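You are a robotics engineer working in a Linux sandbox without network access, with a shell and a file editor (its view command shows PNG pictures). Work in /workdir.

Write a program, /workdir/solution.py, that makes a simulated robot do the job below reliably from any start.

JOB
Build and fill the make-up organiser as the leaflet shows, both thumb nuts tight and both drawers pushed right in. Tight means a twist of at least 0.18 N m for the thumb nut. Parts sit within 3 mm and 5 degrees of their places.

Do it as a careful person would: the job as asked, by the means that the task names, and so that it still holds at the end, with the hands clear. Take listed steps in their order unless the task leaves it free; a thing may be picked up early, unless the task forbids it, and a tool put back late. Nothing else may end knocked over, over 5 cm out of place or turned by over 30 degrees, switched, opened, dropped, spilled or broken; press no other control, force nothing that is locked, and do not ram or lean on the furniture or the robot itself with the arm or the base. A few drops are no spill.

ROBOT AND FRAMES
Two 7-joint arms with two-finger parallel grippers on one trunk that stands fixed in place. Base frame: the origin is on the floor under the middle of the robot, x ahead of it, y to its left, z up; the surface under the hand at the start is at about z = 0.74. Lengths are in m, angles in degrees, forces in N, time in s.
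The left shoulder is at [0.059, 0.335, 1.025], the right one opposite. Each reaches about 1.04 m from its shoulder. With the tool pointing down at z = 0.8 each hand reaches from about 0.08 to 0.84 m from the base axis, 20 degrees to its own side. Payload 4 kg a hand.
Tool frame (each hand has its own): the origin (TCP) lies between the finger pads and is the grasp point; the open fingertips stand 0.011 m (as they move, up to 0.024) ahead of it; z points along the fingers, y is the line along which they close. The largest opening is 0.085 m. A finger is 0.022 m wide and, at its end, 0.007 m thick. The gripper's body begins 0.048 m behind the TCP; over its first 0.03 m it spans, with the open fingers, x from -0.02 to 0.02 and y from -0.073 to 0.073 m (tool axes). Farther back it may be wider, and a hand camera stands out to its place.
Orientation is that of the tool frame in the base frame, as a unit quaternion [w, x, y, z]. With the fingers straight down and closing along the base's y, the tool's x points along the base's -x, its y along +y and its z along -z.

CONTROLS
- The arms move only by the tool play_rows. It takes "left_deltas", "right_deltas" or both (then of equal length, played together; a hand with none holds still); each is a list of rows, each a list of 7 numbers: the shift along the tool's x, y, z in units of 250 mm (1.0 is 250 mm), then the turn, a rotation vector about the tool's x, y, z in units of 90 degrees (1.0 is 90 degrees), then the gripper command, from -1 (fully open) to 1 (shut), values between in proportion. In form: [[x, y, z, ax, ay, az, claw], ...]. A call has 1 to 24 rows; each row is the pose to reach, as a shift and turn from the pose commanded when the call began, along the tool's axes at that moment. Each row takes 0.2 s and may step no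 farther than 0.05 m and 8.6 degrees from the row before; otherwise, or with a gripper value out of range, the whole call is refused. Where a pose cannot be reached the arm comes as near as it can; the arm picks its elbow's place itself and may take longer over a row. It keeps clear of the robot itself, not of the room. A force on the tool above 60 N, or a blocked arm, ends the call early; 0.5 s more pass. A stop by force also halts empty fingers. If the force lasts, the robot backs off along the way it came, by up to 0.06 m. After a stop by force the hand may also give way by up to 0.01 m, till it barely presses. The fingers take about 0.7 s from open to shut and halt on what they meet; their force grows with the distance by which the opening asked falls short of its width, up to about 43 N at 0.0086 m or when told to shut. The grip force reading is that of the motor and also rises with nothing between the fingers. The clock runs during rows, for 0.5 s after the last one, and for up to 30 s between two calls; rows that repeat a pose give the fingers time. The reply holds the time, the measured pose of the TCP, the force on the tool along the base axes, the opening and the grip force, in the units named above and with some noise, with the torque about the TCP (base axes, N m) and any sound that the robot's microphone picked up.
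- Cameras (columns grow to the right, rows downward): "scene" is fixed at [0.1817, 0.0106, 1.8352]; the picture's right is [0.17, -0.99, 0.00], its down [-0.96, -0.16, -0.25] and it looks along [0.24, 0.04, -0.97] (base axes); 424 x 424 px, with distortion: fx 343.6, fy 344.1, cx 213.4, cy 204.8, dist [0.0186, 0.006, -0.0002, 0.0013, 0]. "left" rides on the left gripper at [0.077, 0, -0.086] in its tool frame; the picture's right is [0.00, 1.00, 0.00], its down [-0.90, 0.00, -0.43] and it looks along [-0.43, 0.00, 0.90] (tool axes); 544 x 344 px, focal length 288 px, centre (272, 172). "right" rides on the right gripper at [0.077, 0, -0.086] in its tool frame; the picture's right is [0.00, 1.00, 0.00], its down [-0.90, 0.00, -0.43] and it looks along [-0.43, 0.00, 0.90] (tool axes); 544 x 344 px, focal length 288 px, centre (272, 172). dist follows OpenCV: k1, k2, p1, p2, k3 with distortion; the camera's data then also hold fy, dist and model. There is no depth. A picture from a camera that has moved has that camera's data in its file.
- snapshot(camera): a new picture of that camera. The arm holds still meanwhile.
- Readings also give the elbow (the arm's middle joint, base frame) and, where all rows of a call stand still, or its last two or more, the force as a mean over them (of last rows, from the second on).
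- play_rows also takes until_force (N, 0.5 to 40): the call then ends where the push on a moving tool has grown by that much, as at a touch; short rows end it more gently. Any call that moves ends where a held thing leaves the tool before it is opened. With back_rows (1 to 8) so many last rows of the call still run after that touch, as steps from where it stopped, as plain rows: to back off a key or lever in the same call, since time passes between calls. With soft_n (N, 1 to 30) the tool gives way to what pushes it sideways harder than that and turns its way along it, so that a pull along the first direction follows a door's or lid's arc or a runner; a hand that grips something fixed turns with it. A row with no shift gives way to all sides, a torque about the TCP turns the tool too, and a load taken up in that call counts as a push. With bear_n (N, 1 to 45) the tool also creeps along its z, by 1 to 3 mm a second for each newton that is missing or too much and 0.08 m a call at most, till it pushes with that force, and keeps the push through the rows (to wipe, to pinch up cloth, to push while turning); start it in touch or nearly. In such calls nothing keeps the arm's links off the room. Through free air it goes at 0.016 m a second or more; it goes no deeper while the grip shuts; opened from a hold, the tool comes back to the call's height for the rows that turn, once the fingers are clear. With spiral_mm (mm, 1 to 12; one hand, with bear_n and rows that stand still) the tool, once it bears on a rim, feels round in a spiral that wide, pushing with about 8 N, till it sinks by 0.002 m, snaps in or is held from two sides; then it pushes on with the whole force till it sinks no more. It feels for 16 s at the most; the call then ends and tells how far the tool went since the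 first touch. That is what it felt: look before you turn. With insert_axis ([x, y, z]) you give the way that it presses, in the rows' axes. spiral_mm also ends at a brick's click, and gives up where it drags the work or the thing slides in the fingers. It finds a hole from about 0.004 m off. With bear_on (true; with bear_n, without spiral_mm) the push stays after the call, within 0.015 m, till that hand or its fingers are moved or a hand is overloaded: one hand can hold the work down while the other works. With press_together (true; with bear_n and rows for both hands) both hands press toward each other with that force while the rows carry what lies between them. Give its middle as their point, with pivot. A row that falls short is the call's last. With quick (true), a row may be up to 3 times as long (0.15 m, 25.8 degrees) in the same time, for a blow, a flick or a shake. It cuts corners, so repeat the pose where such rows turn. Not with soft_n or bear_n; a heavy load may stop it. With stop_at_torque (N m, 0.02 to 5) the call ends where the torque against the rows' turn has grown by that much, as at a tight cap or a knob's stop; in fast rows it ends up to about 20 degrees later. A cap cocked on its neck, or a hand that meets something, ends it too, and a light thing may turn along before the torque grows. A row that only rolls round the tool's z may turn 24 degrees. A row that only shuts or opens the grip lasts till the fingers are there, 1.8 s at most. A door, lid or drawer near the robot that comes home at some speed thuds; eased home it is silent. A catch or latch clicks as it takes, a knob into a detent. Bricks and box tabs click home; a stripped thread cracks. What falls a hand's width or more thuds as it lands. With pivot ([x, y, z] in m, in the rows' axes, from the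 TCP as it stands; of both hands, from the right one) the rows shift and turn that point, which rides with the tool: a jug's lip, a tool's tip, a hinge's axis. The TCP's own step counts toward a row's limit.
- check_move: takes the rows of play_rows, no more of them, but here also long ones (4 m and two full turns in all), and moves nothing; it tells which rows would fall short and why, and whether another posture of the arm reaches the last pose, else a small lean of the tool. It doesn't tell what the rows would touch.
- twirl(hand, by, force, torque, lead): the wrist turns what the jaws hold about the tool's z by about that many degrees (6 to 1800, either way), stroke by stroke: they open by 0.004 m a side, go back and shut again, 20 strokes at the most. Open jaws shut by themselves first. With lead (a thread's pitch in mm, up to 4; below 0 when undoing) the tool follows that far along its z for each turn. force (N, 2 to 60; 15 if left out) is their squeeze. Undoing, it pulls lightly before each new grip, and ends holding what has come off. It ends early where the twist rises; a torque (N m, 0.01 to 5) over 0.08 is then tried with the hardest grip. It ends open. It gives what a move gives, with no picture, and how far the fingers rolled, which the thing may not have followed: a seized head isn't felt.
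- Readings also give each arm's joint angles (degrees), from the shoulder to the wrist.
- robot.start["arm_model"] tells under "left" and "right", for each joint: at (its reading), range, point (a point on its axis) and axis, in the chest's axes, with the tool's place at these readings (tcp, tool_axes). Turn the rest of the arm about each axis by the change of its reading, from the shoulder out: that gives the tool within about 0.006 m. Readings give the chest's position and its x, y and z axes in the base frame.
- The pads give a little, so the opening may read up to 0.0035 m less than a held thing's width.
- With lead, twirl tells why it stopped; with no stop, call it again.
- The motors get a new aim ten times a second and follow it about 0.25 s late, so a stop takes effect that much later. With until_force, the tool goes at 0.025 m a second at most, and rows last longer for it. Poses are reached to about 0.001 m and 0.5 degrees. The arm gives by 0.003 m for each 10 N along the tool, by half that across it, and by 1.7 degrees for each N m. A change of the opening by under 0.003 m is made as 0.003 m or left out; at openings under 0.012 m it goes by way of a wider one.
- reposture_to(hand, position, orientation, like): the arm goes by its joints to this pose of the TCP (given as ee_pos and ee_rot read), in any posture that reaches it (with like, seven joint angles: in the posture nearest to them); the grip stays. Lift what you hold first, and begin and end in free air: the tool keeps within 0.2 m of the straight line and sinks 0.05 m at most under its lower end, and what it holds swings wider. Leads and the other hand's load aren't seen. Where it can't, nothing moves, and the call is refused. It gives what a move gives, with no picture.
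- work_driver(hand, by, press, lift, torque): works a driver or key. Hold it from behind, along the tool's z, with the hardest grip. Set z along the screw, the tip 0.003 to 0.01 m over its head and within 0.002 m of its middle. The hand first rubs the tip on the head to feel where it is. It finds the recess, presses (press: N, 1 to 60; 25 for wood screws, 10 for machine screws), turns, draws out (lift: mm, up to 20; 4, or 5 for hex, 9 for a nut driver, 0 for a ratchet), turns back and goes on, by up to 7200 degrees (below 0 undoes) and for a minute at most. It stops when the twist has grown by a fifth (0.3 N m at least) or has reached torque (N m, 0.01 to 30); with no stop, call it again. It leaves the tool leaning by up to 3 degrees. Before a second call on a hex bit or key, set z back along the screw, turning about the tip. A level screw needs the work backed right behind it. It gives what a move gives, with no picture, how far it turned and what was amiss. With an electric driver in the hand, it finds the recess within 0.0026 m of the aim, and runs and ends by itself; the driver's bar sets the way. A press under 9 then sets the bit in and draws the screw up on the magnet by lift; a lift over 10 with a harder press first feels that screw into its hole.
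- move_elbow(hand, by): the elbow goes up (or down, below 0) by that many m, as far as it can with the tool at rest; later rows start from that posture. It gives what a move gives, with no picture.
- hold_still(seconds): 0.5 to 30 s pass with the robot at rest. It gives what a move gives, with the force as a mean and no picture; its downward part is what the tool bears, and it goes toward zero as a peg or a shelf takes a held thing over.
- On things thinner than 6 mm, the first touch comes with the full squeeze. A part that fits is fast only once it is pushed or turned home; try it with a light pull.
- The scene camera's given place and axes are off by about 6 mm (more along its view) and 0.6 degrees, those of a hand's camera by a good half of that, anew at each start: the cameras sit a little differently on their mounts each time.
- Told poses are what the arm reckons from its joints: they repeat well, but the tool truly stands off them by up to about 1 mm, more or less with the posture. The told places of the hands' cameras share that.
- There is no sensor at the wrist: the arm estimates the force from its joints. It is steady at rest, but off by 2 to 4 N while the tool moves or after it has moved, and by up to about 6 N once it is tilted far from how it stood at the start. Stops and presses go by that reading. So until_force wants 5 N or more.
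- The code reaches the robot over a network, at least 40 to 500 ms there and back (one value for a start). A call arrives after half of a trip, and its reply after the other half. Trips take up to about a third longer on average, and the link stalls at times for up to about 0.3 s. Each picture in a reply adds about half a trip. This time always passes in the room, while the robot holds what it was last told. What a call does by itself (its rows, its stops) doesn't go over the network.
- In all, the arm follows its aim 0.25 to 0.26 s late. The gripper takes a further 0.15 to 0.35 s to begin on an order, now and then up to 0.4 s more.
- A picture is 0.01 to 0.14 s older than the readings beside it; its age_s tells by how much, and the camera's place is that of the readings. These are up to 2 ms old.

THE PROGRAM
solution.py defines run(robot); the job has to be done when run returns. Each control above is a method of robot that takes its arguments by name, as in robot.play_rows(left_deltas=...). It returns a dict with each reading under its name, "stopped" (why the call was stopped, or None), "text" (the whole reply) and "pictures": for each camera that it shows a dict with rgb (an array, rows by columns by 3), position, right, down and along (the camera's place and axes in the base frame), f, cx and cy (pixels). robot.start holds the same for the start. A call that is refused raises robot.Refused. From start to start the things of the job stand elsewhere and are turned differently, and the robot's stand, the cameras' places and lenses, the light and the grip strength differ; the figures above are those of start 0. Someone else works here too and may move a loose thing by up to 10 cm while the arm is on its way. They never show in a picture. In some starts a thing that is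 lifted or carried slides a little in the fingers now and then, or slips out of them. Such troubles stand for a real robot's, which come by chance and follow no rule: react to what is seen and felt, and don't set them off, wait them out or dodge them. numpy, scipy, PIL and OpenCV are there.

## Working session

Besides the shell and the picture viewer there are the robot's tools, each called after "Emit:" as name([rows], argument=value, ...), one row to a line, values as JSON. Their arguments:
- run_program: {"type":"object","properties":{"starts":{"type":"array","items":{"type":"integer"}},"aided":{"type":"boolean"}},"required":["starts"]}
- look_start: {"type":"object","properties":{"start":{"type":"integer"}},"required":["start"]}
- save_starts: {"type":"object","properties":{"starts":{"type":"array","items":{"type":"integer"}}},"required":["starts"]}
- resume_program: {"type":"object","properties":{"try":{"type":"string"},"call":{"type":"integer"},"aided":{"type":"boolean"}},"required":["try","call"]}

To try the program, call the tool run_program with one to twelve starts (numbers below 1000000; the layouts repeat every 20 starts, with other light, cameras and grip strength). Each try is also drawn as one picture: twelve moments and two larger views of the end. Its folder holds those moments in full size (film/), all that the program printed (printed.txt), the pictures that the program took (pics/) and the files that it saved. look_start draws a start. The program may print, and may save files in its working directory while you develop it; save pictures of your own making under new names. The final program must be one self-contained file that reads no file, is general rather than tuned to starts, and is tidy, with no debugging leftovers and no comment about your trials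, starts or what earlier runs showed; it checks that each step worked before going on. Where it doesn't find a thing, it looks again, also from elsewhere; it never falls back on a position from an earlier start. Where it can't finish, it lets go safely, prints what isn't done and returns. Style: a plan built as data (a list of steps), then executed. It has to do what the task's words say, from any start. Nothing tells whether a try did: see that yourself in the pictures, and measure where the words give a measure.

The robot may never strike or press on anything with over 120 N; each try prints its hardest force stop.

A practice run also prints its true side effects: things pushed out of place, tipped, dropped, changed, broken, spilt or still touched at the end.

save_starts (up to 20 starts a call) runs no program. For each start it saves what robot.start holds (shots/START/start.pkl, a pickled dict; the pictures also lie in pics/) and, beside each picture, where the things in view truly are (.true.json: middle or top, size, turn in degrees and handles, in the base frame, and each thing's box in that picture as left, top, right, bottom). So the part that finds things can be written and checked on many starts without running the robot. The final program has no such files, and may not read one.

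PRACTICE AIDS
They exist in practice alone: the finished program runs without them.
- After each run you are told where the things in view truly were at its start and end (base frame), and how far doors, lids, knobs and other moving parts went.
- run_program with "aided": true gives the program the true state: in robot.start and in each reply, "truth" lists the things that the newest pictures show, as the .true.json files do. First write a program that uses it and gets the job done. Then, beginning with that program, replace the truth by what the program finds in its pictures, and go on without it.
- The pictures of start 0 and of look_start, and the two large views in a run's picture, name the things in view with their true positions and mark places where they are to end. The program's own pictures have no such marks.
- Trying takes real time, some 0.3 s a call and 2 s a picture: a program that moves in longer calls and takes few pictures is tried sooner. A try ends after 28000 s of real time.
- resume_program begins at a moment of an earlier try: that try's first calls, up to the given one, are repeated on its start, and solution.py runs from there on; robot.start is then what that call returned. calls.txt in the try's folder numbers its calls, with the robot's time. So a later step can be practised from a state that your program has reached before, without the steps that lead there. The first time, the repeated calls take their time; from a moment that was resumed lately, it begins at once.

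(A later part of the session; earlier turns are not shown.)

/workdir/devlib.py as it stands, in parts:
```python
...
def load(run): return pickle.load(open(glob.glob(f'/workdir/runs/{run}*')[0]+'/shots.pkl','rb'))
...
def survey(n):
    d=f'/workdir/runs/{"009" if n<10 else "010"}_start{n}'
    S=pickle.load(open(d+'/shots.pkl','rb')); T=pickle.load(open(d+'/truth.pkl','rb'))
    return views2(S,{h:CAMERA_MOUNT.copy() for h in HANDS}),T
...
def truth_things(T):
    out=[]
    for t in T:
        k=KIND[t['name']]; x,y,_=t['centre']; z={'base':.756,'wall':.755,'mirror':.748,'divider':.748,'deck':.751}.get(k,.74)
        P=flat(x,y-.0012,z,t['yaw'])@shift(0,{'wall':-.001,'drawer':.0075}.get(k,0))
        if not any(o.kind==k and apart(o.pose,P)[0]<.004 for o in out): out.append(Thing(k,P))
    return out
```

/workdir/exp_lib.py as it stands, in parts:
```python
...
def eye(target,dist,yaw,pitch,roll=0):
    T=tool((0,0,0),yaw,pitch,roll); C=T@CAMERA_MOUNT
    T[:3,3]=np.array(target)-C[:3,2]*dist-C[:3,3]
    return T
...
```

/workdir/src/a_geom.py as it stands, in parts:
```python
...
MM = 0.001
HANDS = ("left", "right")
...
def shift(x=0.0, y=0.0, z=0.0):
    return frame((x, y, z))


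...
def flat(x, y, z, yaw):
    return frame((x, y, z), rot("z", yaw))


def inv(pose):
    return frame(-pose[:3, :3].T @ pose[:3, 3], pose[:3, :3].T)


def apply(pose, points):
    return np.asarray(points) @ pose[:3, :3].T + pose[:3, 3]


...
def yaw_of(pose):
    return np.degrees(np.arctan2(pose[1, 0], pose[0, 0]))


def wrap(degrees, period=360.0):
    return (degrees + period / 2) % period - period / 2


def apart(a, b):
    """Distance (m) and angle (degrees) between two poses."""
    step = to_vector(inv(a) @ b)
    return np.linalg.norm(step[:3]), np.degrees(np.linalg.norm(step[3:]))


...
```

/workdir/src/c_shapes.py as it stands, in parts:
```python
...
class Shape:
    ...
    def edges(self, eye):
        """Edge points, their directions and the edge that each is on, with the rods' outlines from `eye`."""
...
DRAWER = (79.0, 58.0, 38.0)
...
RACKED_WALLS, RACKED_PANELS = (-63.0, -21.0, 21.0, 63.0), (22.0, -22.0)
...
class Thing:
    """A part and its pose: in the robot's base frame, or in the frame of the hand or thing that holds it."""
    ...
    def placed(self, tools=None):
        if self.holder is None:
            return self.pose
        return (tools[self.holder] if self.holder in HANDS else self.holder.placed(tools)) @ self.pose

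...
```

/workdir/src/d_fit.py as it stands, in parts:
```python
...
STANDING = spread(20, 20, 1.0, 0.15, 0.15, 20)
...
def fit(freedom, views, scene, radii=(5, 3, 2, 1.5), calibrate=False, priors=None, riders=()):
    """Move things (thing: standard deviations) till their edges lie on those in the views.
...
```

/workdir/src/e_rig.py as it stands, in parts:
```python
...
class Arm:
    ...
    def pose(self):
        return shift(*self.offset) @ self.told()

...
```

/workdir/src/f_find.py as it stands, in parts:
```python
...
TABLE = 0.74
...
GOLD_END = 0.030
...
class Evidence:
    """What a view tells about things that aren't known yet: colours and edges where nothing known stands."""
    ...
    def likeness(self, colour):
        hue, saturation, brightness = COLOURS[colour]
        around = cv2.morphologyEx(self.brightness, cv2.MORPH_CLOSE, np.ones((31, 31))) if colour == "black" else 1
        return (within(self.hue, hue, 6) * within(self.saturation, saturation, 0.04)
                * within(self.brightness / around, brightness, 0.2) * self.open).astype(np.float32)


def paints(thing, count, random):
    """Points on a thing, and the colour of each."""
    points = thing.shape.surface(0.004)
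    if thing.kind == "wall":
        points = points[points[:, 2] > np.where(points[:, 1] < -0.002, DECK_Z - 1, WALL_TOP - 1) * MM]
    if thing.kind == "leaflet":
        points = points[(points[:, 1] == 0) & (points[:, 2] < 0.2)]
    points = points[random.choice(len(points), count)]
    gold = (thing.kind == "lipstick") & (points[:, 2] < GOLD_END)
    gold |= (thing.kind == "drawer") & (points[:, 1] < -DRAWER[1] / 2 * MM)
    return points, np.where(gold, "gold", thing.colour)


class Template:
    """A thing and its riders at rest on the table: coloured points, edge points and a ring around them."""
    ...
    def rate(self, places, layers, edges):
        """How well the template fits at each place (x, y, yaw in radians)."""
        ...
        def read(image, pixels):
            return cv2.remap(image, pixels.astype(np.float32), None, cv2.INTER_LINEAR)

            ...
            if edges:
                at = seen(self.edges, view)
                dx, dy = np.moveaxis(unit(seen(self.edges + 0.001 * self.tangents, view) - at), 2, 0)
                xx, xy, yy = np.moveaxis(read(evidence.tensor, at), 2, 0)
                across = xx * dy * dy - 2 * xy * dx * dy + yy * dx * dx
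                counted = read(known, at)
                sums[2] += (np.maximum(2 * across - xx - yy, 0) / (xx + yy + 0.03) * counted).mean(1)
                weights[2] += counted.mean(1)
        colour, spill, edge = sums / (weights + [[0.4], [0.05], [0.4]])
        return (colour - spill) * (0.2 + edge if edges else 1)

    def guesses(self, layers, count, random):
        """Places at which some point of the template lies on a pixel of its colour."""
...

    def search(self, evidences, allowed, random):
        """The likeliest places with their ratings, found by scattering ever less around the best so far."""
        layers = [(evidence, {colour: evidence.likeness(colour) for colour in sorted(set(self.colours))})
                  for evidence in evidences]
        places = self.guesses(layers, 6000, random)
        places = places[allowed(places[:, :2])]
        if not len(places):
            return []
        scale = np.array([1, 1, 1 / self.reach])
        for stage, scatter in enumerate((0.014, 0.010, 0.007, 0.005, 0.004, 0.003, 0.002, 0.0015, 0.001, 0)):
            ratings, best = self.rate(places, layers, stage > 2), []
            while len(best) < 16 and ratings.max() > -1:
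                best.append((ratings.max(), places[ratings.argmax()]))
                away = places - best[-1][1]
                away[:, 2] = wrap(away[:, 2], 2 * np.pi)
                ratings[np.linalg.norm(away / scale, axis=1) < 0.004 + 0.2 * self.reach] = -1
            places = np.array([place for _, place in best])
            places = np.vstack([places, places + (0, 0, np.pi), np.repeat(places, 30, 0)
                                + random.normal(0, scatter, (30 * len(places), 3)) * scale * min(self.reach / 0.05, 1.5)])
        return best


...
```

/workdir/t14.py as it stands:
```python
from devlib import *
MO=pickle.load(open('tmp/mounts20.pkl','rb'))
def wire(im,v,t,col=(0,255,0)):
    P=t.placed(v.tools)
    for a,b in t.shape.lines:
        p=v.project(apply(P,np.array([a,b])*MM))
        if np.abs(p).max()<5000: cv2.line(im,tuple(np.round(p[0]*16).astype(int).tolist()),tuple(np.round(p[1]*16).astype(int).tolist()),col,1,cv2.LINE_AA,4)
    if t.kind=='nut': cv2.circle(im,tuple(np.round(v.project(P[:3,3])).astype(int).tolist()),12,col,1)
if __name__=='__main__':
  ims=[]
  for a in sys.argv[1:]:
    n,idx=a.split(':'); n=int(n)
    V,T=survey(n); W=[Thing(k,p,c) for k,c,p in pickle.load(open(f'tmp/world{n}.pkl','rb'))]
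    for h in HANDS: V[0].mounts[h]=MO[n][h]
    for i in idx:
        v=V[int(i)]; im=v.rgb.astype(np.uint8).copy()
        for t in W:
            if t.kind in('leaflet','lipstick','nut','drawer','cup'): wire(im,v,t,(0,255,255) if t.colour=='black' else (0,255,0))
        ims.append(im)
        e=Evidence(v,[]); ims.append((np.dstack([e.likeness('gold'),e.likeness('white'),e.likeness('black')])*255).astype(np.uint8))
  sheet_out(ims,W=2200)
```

```bash
cd /workdir && cat > t15.py <<'EOF'
from devlib import *
MO=pickle.load(open('tmp/mounts20.pkl','rb'))
for n in (0,2,3,7,9,13,17):
    V,T=survey(n); th=truth_things(T)
    for h in HANDS: V[0].mounts[h]=MO[n][h]
    W=[Thing(k,p,c) for k,c,p in pickle.load(open(f'tmp/world{n}.pkl','rb'))]
    lips=[t for t in th if t.kind=='lipstick' and min(apart(t.pose,w.pose)[0] for w in W if w.colour in('red','orange'))>.01]
    rnd=np.random.default_rng(0)
    for kind in('lipstick','wall rack'):
        if kind=='lipstick':
            t=Thing(kind,np.eye(4),'black'); rs=[]; P=lips[0].pose; known=[w for w in W if w.colour!='black' and w.kind not in('wall','wall rack')]+[w for w in th if w.kind=='wall']
        else:
            t=Thing(kind,np.eye(4)); rs=[Thing('wall',shift(x*MM,.0025,.015),holder=t) for x in RACKED_WALLS]; ws=[w for w in th if w.kind=='wall']; P=ws[0].pose.copy(); P[:3,3]=np.mean([w.pose[:3,3] for w in ws],0); P=P@shift(0,-.0025); known=W[:6]
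        tp=Template(t,rs,np.eye(4),rnd); ev=[Evidence(v,known) for v in V]; layers=[(e,{c:e.likeness(c) for c in set(tp.colours)}) for e in ev]
        pl=np.array([[P[0,3],P[1,3],np.radians(yaw_of(P))]])
        b=tp.search(ev,lambda p:(p[:,0]>.15)&(p[:,0]<.98)&(np.abs(p[:,1])<.85),rnd); B=np.array([x[1] for x in b[:3]])
        print(n,kind,pl[0].round(2),tp.rate(pl,layers,0).round(2),tp.rate(pl,layers,1).round(2),'found',B.round(2).tolist(),tp.rate(B,layers,0).round(2),tp.rate(B,layers,1).round(2))
EOF
python t15.py; python t14.py 2:23 13:23 3:26 9:26
```

```text
0 lipstick [ 0.48 -0.29 -1.95] [0.38] [0.26] found [[0.58, 0.1, 1.98], [0.52, 0.31, 4.91], [0.58, 0.11, 1.85]] [0.58 0.48 0.58] [0.17 0.16 0.16]
0 wall rack [ 0.52  0.45 -1.61] [0.68] [0.51] found [[0.52, 0.45, 4.67], [0.53, 0.46, 1.49], [0.52, 0.46, -1.37]] [0.68 0.66 0.5 ] [0.5  0.43 0.28]
2 lipstick [ 0.49 -0.36 -1.5 ] [0.48] [0.34] found [[0.58, -0.05, 1.73], [0.58, -0.03, 1.67], [0.58, -0.04, 1.57]] [0.62 0.59 0.58] [0.21 0.21 0.21]
2 wall rack [ 0.64  0.41 -1.41] [0.63] [0.46] found [[0.64, 0.41, 4.87], [0.64, 0.42, 1.61], [0.8, 0.22, 3.1]] [0.64 0.48 0.48] [0.46 0.26 0.24]
3 lipstick [ 0.49 -0.36 -1.68] [0.33] [0.23] found [[0.56, -0.16, -0.21], [0.55, -0.16, 9.19], [0.56, -0.16, 2.93]] [0.61 0.61 0.6 ] [0.17 0.17 0.17]
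3 wall rack [ 0.61  0.28 -1.26] [0.66] [0.49] found [[0.61, 0.28, -1.27], [0.6, 0.29, -1.05], [0.75, -0.18, 0.19]] [0.66 0.47 0.56] [0.49 0.28 0.24]
7 lipstick [ 0.4  -0.4  -1.73] [0.34] [0.26] found [[0.43, -0.52, 3.14], [0.53, -0.28, 2.96], [0.2, -0.36, -1.18]] [0.42 0.43 0.39] [0.16 0.15 0.15]
7 wall rack [ 0.5   0.33 -1.92] [0.66] [0.5] found [[0.82, -0.09, 2.1], [0.77, -0.13, -1.41], [0.76, -0.1, -1.49]] [0.62 0.54 0.55] [0.25 0.25 0.24]
9 lipstick [ 0.48 -0.31 -1.48] [0.31] [0.21] found [[0.54, 0.21, -0.04], [0.54, 0.21, -1.79], [0.55, 0.21, -1.69]] [0.6  0.66 0.68] [0.25 0.23 0.23]
9 wall rack [ 0.56  0.36 -1.45] [0.66] [0.48] found [[0.56, 0.36, 4.83], [0.57, 0.37, 1.54], [0.56, 0.37, -1.22]] [0.66 0.53 0.49] [0.49 0.3  0.29]
13 lipstick [ 0.44 -0.3  -1.08] [0.33] [0.22] found [[0.77, 0.01, 2.34], [0.77, 0.01, 1.21], [0.77, 0.01, 2.68]] [0.49 0.45 0.46] [0.21 0.2  0.2 ]
13 wall rack [ 0.6   0.44 -1.01] [0.65] [0.46] found [[0.6, 0.44, -1.0], [0.6, 0.43, -1.23], [0.77, 0.0, 5.17]] [0.64 0.46 0.61] [0.47 0.25 0.23]
17 lipstick [ 0.4  -0.33 -1.29] [0.16] [0.09] found [[0.44, -0.19, -1.77], [0.45, -0.19, 1.16], [0.45, -0.19, 4.38]] [0.47 0.45 0.41] [0.17 0.16 0.15]
17 wall rack [ 0.5   0.38 -1.27] [0.68] [0.48] found [[0.5, 0.38, 11.27], [0.69, 0.08, 1.42], [0.7, 0.08, -1.65]] [0.69 0.57 0.57] [0.49 0.27 0.26]
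```

View /workdir/tmp/m.png

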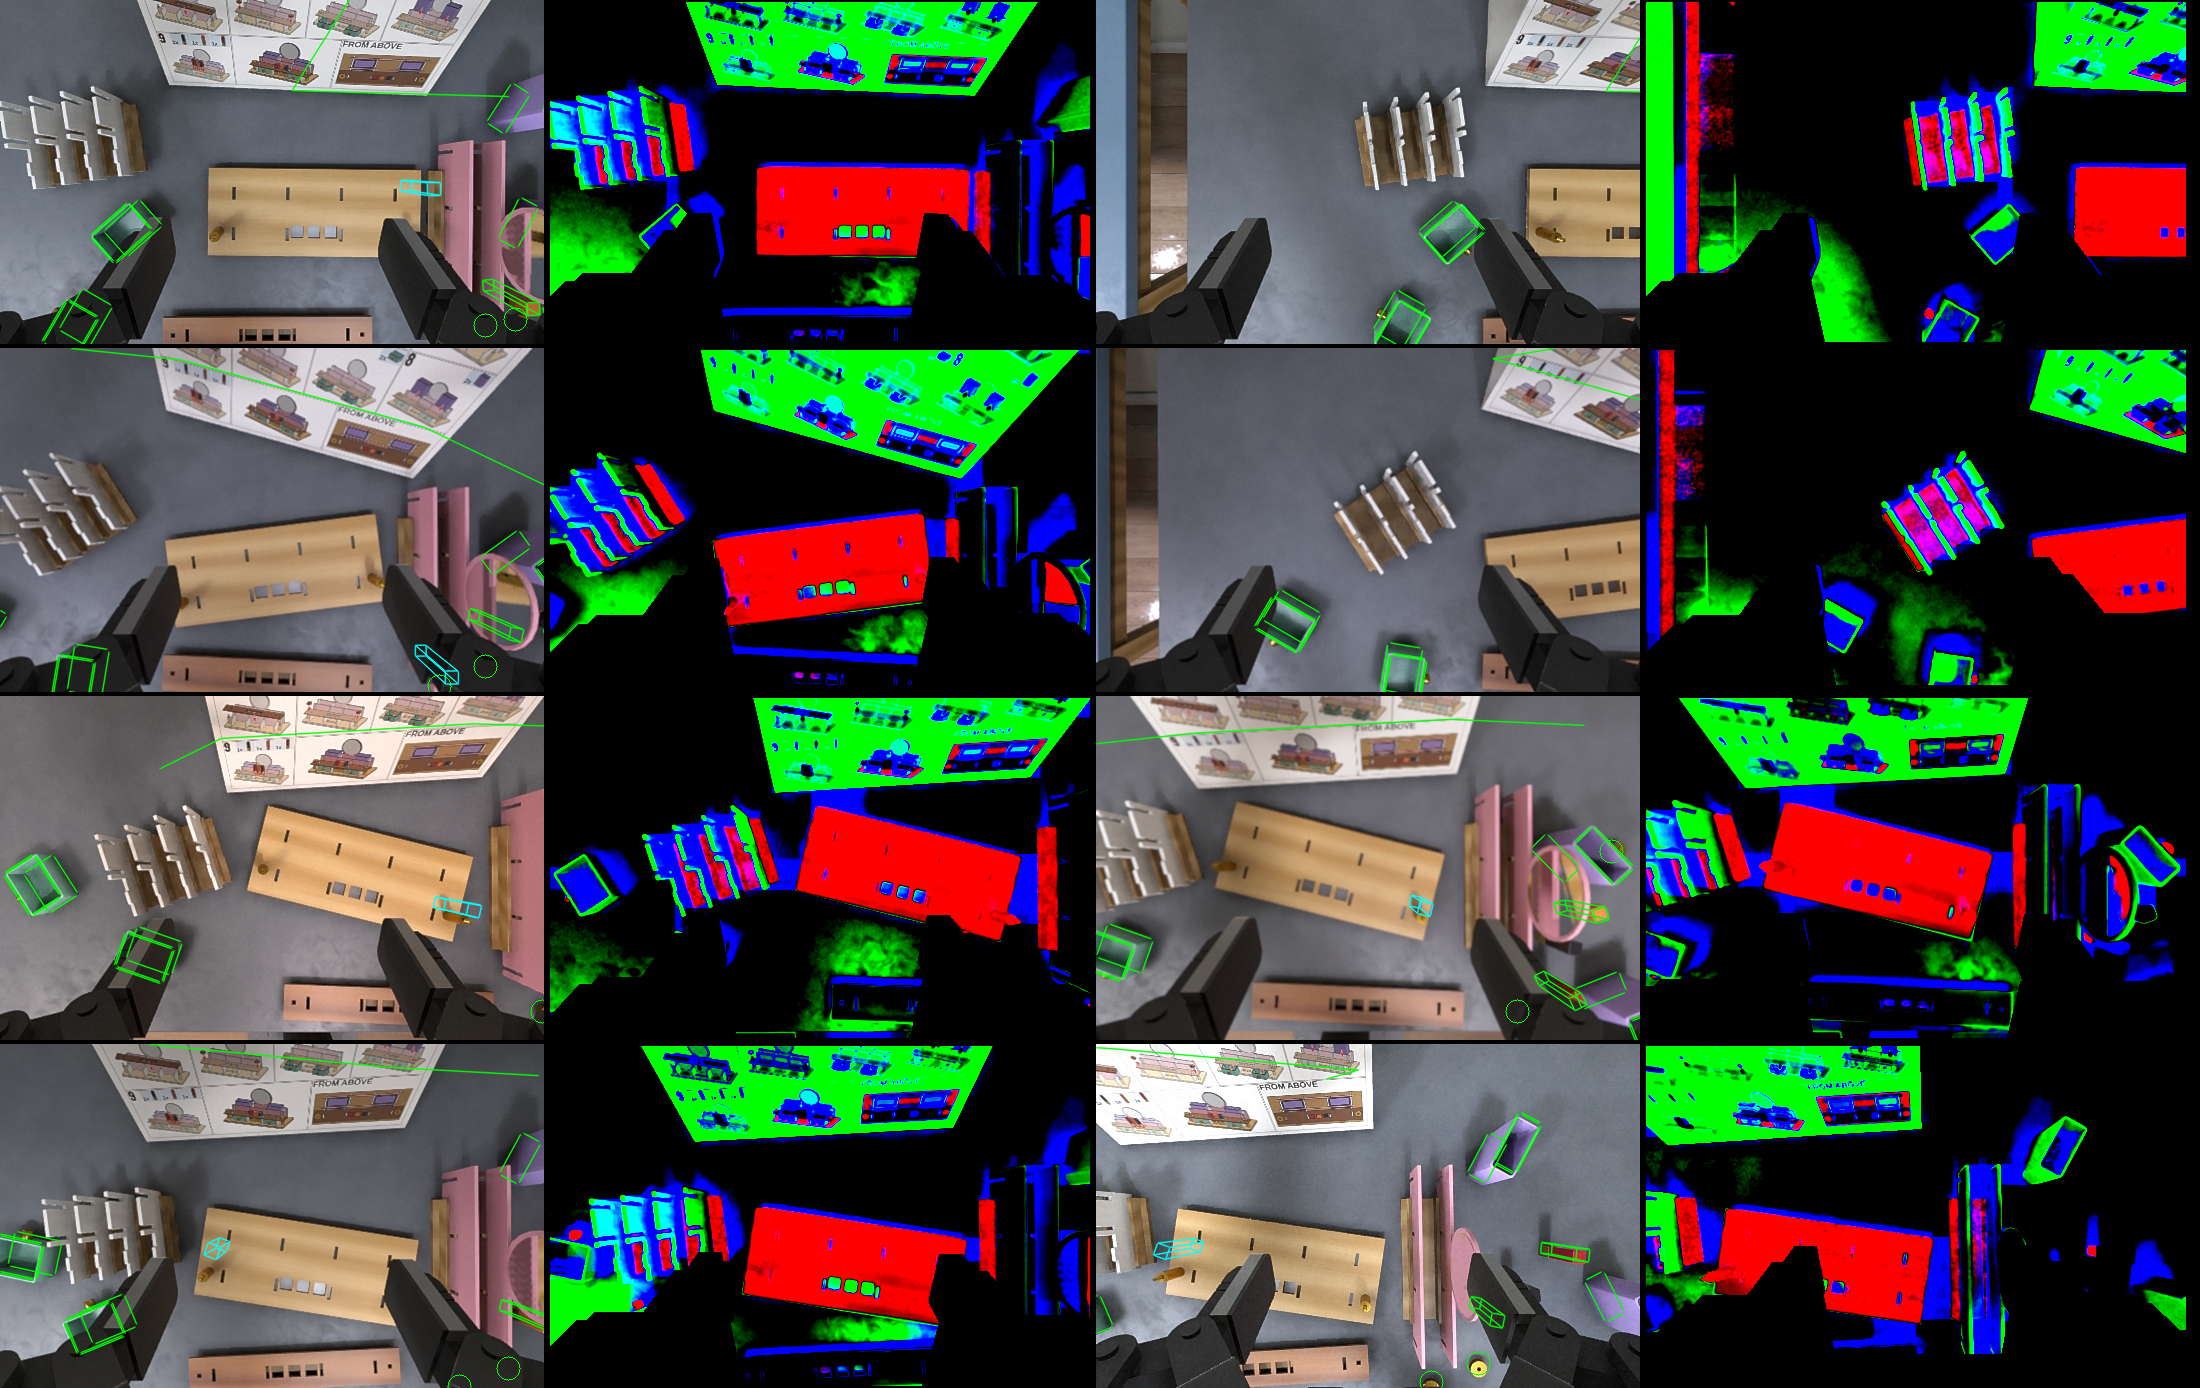

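```bash
cd /workdir && python - <<'EOF'
s=open('src/f_find.py').read()
s=s.replace('''        around = cv2.morphologyEx(self.brightness, cv2.MORPH_CLOSE, np.ones((31, 31))) if colour == "black" else 1
''','''        around = 1
        if colour == "black":
            around = np.where(self.open, np.minimum(self.brightness, 1.2), 0.85).astype(np.float32)
            around = cv2.morphologyEx(around, cv2.MORPH_CLOSE, np.ones((25, 25))) + 0.01
''')
s=s.replace('''    points = points[random.choice(len(points), count)]
    gold = (thing.kind == "lipstick") & (points[:, 2] < GOLD_END)
    gold |= (thing.kind == "drawer") & (points[:, 1] < -DRAWER[1] / 2 * MM)
    return points, np.where(gold, "gold", thing.colour)
''','''    gold = (thing.kind == "lipstick") & (points[:, 2] < GOLD_END)
    gold |= (thing.kind == "drawer") & (points[:, 1] < -DRAWER[1] / 2 * MM - 0.004)
    chance = np.where(gold, 0.25 / max(gold.sum(), 1), 0.75 / (~gold).sum())
    drawn = random.choice(len(points), count, p=chance / chance.sum())
    return points[drawn], np.where(gold[drawn], "gold", thing.colour)
''')
s=s.replace("(points[:, 2] < 0.2)]","(points[:, 2] < 0.12)]")
s=s.replace("weights + [[0.4], [0.05], [0.4]]","weights + [[0.8], [0.05], [0.4]]")
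old=s[s.index("    def search(self, evidences"):]
new='''    def search(self, layers, allowed, random):
        """The likeliest places with their ratings, found by scattering ever less around the best so far."""
        places = self.guesses(layers, 8000, random)
        places = places[allowed(places[:, :2])]
        if not len(places):
            return []
        scale = np.array([1, 1, 1 / self.reach])
        for stage, scatter in enumerate(np.geomspace(0.25 * self.reach, 0.001, 10)):
            ratings, best = self.rate(places, layers, stage > 1), []
            ratings[~allowed(places[:, :2])] = -1
            while len(best) < (40 if stage < 4 else 10) and ratings.max() > -1:
                best.append((ratings.max(), places[ratings.argmax()]))
                away = places - best[-1][1]
                away[:, 2] = wrap(away[:, 2], 2 * np.pi)
                ratings[np.linalg.norm(away / scale, axis=1) < 0.004 + 0.2 * self.reach] = -1
            places = np.array([place for _, place in best])
            young = np.repeat(places, 25, 0)
            places = np.vstack([places, places + (0, 0, np.pi), young + random.normal(0, scatter, young.shape) * scale])
        return best


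def vacant(points, things):
    """Which of these places on the table (x, y) aren't taken by one of the things."""
    free = np.ones(len(points), bool)
    for thing in things:
        local = apply(inv(thing.placed()), np.c_[points, np.full(len(points), TABLE + 0.01)])
        free &= ~((local[:, :2] > thing.shape.low[:2] - 0.006) & (local[:, :2] < thing.shape.high[:2] + 0.006)
                  & (np.abs(local[:, 2:]) < 0.2)).all(1)
    return free


def locate(thing, riders, rests, views, known, allowed):
    """Put a thing where the views show it best. Gives how sure that is: colour rating and share of edges."""
    random = np.random.default_rng(0)
    evidences = [Evidence(view, known) for view in views]
    colours = {"gold", *(member.colour for member in [thing] + riders)}
    likeness = [{colour: evidence.likeness(colour) for colour in colours} for evidence in evidences]
    standing = [other for other in known if other.holder is None]
    options = []
    for rest in rests:
        template = Template(thing, riders, rest, random)
        layers = [(evidence, {colour: images[colour] for colour in sorted(set(template.colours))})
                  for evidence, images in zip(evidences, likeness)]
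        found = template.search(layers, lambda points: allowed(points) & vacant(points, standing), random)
        options += [(rating, flat(x, y, TABLE, np.degrees(yaw)) @ rest) for rating, (x, y, yaw) in found]
    options.sort(key=lambda option: -option[0])
    results = [(0.0, 0.0, thing.pose)]
    for rating, pose in options[:6]:
        if rating > 0.5 * options[0][0] > 0:
            thing.holder, thing.pose = None, pose
            share = fit({thing: STANDING}, views, known + [thing] + riders, (4, 2.5, 1.5), riders=riders)[thing]
            results.append((rating, share, thing.pose))
    rating, share, thing.pose = max(results, key=lambda result: result[0] * min(result[1], 0.75) ** 3)
    return rating, share
'''
s=s.replace(old,new)
open('src/f_find.py','w').write(s)
EOF
export OMP_NUM_THREADS=1; (python t13.py 0 1 2 3 4 5 6 7 8 9 > tmp/a.txt & python t13.py 10 11 12 13 14 15 16 17 18 19 > tmp/b.txt; wait; cat tmp/a.txt tmp/b.txt)
```

```text
0 ba 56/80 de 48/82 le 36/65 pa 39/83 wa 38/87 cu 60/96 cu 59/91 dr 64/87 dr 59/87 li 29/94 li 31/87 nu 57/99 nu 56/99!74/0 li 23/89 29s
1 ba 65/92 de 60/96 le 49/99 pa 41/94 wa 44/93 cu 54/97 cu 51/96 dr 64/87 dr 64/83 li 38/93 li 43/93 nu 58/98 nu 42/100!97/0 li 22/96 27s
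2 ba 61/94 de 59/98 le 56/94 pa 41/96 wa 41/94 cu 56/97 cu 53/93 dr 68/88 dr 60/88 li 25/92 li 28/89 nu 59/100!48/0 nu 57/100 li 39/93 26s
3 ba 63/89 de 62/96 le 55/90 pa 36/90 wa 45/95 cu 56/94 cu 49/72 dr 62/89 dr 57/66 li 25/89!2/4 li 32/89!2/3 nu 42/94!301/0 nu 41/98 li 22/87 27s
4 ba 65/98 de 59/99 le 58/93 pa 41/94 wa 44/96 cu 61/89 cu 62/90 dr 64/87 dr 37/92!11/0 li 33/90 li 44/94 nu 61/100!207/0 nu 60/100 li 27/94 25s
5 ba 56/96 de 56/99 le 37/100 pa 43/91 wa 35/95 cu 55/96 cu 54/95 dr 69/74 dr 57/79 li 40/95 li 33/95 nu 66/99 nu 63/97 li 40/93 26s
6 ba 54/91 de 50/89 le 25/87 pa 39/90 wa 36/89 cu 61/85 cu 52/77 dr 53/80 dr 47/82 li 37/96 li 37/86 nu 53/100 nu 53/100!58/0 li 27/88 26s
7 ba 67/97 de 63/99 le 33/57 pa 39/93 wa 45/94 cu 57/83 cu 48/89 dr 71/79 dr 58/90 li 31/93 li 40/91 nu 62/100 nu 59/98!122/0 li 29/89 27s
8 ba 60/95 de 54/86 le 53/95 pa 40/76 wa 42/96 cu 54/87 cu 54/90 dr 65/86 dr 57/75 li 34/95 li 34/89 nu 60/99!192/0 nu 60/95 li 11/29!510/35 28s
9 ba 59/94 de 59/96 le 54/97 pa 41/94 wa 45/94 cu 54/81 cu 52/91 dr 66/79 dr 64/82 li 43/95 li 36/90 nu 59/98 nu 59/99 li 28/90 27s
10 ba 63/94 de 65/99 le 54/95 pa 36/91 wa 39/95 cu 62/93 cu 52/83 dr 66/83 dr 54/73 li 37/94 li 31/96 nu 62/100 nu 62/99!58/0 li 34/85 27s
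11 ba 64/94 de 54/100 le 57/91 pa 39/92 wa 50/95 cu 61/99 cu 53/89 dr 60/87 dr 50/96 li 36/95 li 30/96 nu 62/100 nu 60/100!149/0 li 34/95 26s
12 ba 60/96 de 57/99 le 54/98 pa 41/88 wa 33/91 cu 65/80 cu 59/82 dr 52/86 dr 66/67 li 35/93 li 36/93 nu 55/99!84/0 nu 44/100 li 35/88 27s
13 ba 58/87 de 63/97 le 57/90 pa 42/91 wa 42/91 cu 58/87 cu 58/86 dr 65/75 dr 50/89 li 28/94 li 37/89 nu 59/100 nu 58/100 li 26/96 26s
14 ba 54/74 de 54/84 le 32/71 pa 41/92 wa 41/96 cu 62/84 cu 48/100 dr 66/69 dr 57/66 li 41/95 li 40/91 nu 56/98 nu 48/100!166/0 li 12/54!133/44 27s
15 ba 57/97 de 59/99 le 46/82 pa 38/94 wa 39/92 cu 50/84 cu 32/96 dr 72/89 dr 68/81 li 26/95!2/3 li 40/94 nu 61/100 nu 53/100 li 14/85!2/3 26s
16 ba 65/97 de 60/99 le 57/91 pa 40/92 wa 44/94 cu 55/97 cu 53/92 dr 62/82 dr 58/85 li 41/95 li 37/86 nu 57/100 nu 57/100!94/0 li 38/94 26s
17 ba 65/92 de 51/90 le 35/39 pa 38/88 wa 43/91 cu 55/92 cu 42/100 dr 61/79 dr 45/72!3/-179 li 37/87 li 32/80!2/3 nu 53/100 nu 43/100!144/0 li 19/82 27s
18 ba 65/97 de 54/99 le 44/95 pa 37/93 wa 39/90 cu 56/82 cu 45/87 dr 64/87 dr 61/61 li 31/96 li 35/91 nu 57/86 nu 55/100 li 16/93 28s
19 ba 58/88 de 60/96 le 51/96 pa 41/91 wa 38/93 cu 51/92 cu 55/90 dr 65/76 dr 57/76 li 40/90 li 40/90 nu 61/100!249/0 nu 55/100 li 34/92 29s
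```

```bash
cd /workdir && python - <<'EOF'
import pickle,numpy as np
st=pickle.load(open('shots/0/start.pkl','rb'))
m=st['arm_model']['left']; print({k:np.round(v,3).tolist() for k,v in m.items()}); print(st['arm_model']['right']['range'])
EOF
grep -c . runs/007_start0/calls.txt; sed -n '1,6p;88,92p' runs/007_start0/calls.txt | cut -c1-200; tail -5 runs/007_start0/printed.txt | cut -c1-300
```

```text
92
1 1.9 s play_rows
2 10.1 s reposture_to
3 11.5 s hold_still
4 11.8 s snapshot
5 13.9 s play_rows
6 15.6 s play_rows
88 139.1 s snapshot
89 140.8 s play_rows
90 142.5 s play_rows
91 143.9 s hold_still
92 144.3 s snapshot
   above 135.0 err [  0.04  -0.21 -10.03  -0.07  -0.09  -0.07] F [1.1, -0.4, -0.2] M [0.2, 0.08, 0.03] gap 0.005 []
   None
   down 137.3 err [ 0.16 -0.05  0.37 -0.09  0.02 -0.07] F [-0.7, 1.0, 2.9] M [0.09, -0.07, -0.04] gap 0.005 []
   open 140.8 err [-0.02 -0.03  2.3  -0.09  0.02 -0.07] F [0.5, 0.9, -0.8] M [-0.01, -0.01, -0.01] gap 0.0201 []
   base [np.float64(0.9704797047970479), np.float64(0.9659574468085106)] [515.52 150.79 756.15  -0.09   0.03 -72.39] [-129.02   -0.22   -0.67    0.17    0.08   -0.06]Traceback (most recent call last):
  File "<stdin>", line 3, in <module>
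    return _wrapfunc(a, 'round', decimals=decimals, out=out)
    return _wrapit(obj, method, *args, **kwds)
    result = getattr(arr, method)(*args, **kwds)
numpy._core._exceptions._UFuncOutputCastingError: Cannot cast ufunc 'multiply' output from dtype('float64') to dtype('bool') with casting rule 'same_kind'
```

```bash
cd /workdir && python - <<'EOF'
import pickle,numpy as np
st=pickle.load(open('shots/0/start.pkl','rb'))
m=st['arm_model']['left']; print(m); print(st['arm_model']['right']['range'])
EOF
```

```text
{'at': [-8.85, 26.27, -37.25, 83.54, 16.02, 75.57, 150.42], 'range': [[-175.0, 175.0], [-126.0, 126.0], [-175.0, 175.0], [2.0, 145.0], [-175.0, 175.0], [-117.0, 117.0], [-175.0, 175.0]], 'point': [[0.06, 0.33, -0.1284], [0.0592, 0.3353, 0.0], [0.1502, 0.3559, 0.1887], [0.2396, 0.3647, 0.379], [0.4125, 0.2597, 0.3288], [0.5017, 0.2089, 0.3024], [0.5016, 0.2087, 0.1349]], 'axis': [[0.0, 0.0, -1.0], [-0.1539, 0.9881, 0.0], [0.4373, 0.0681, 0.8967], [0.4138, 0.8701, -0.2679], [0.8426, -0.4774, -0.2492], [0.4928, 0.8701, -0.0006], [-0.0003, -0.0005, -1.0]], 'slides': [False, False, False, False, False, False, False], 'tcp': [0.5015, 0.2086, -0.0071], 'tool_axes': [[-1.0, -0.0009, 0.0003], [-0.0009, 1.0, -0.0005], [-0.0003, -0.0005, -1.0]]}
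[[-175.0, 175.0], [-126.0, 126.0], [-175.0, 175.0], [2.0, 145.0], [-175.0, 175.0], [-117.0, 117.0], [-175.0, 175.0]]
```

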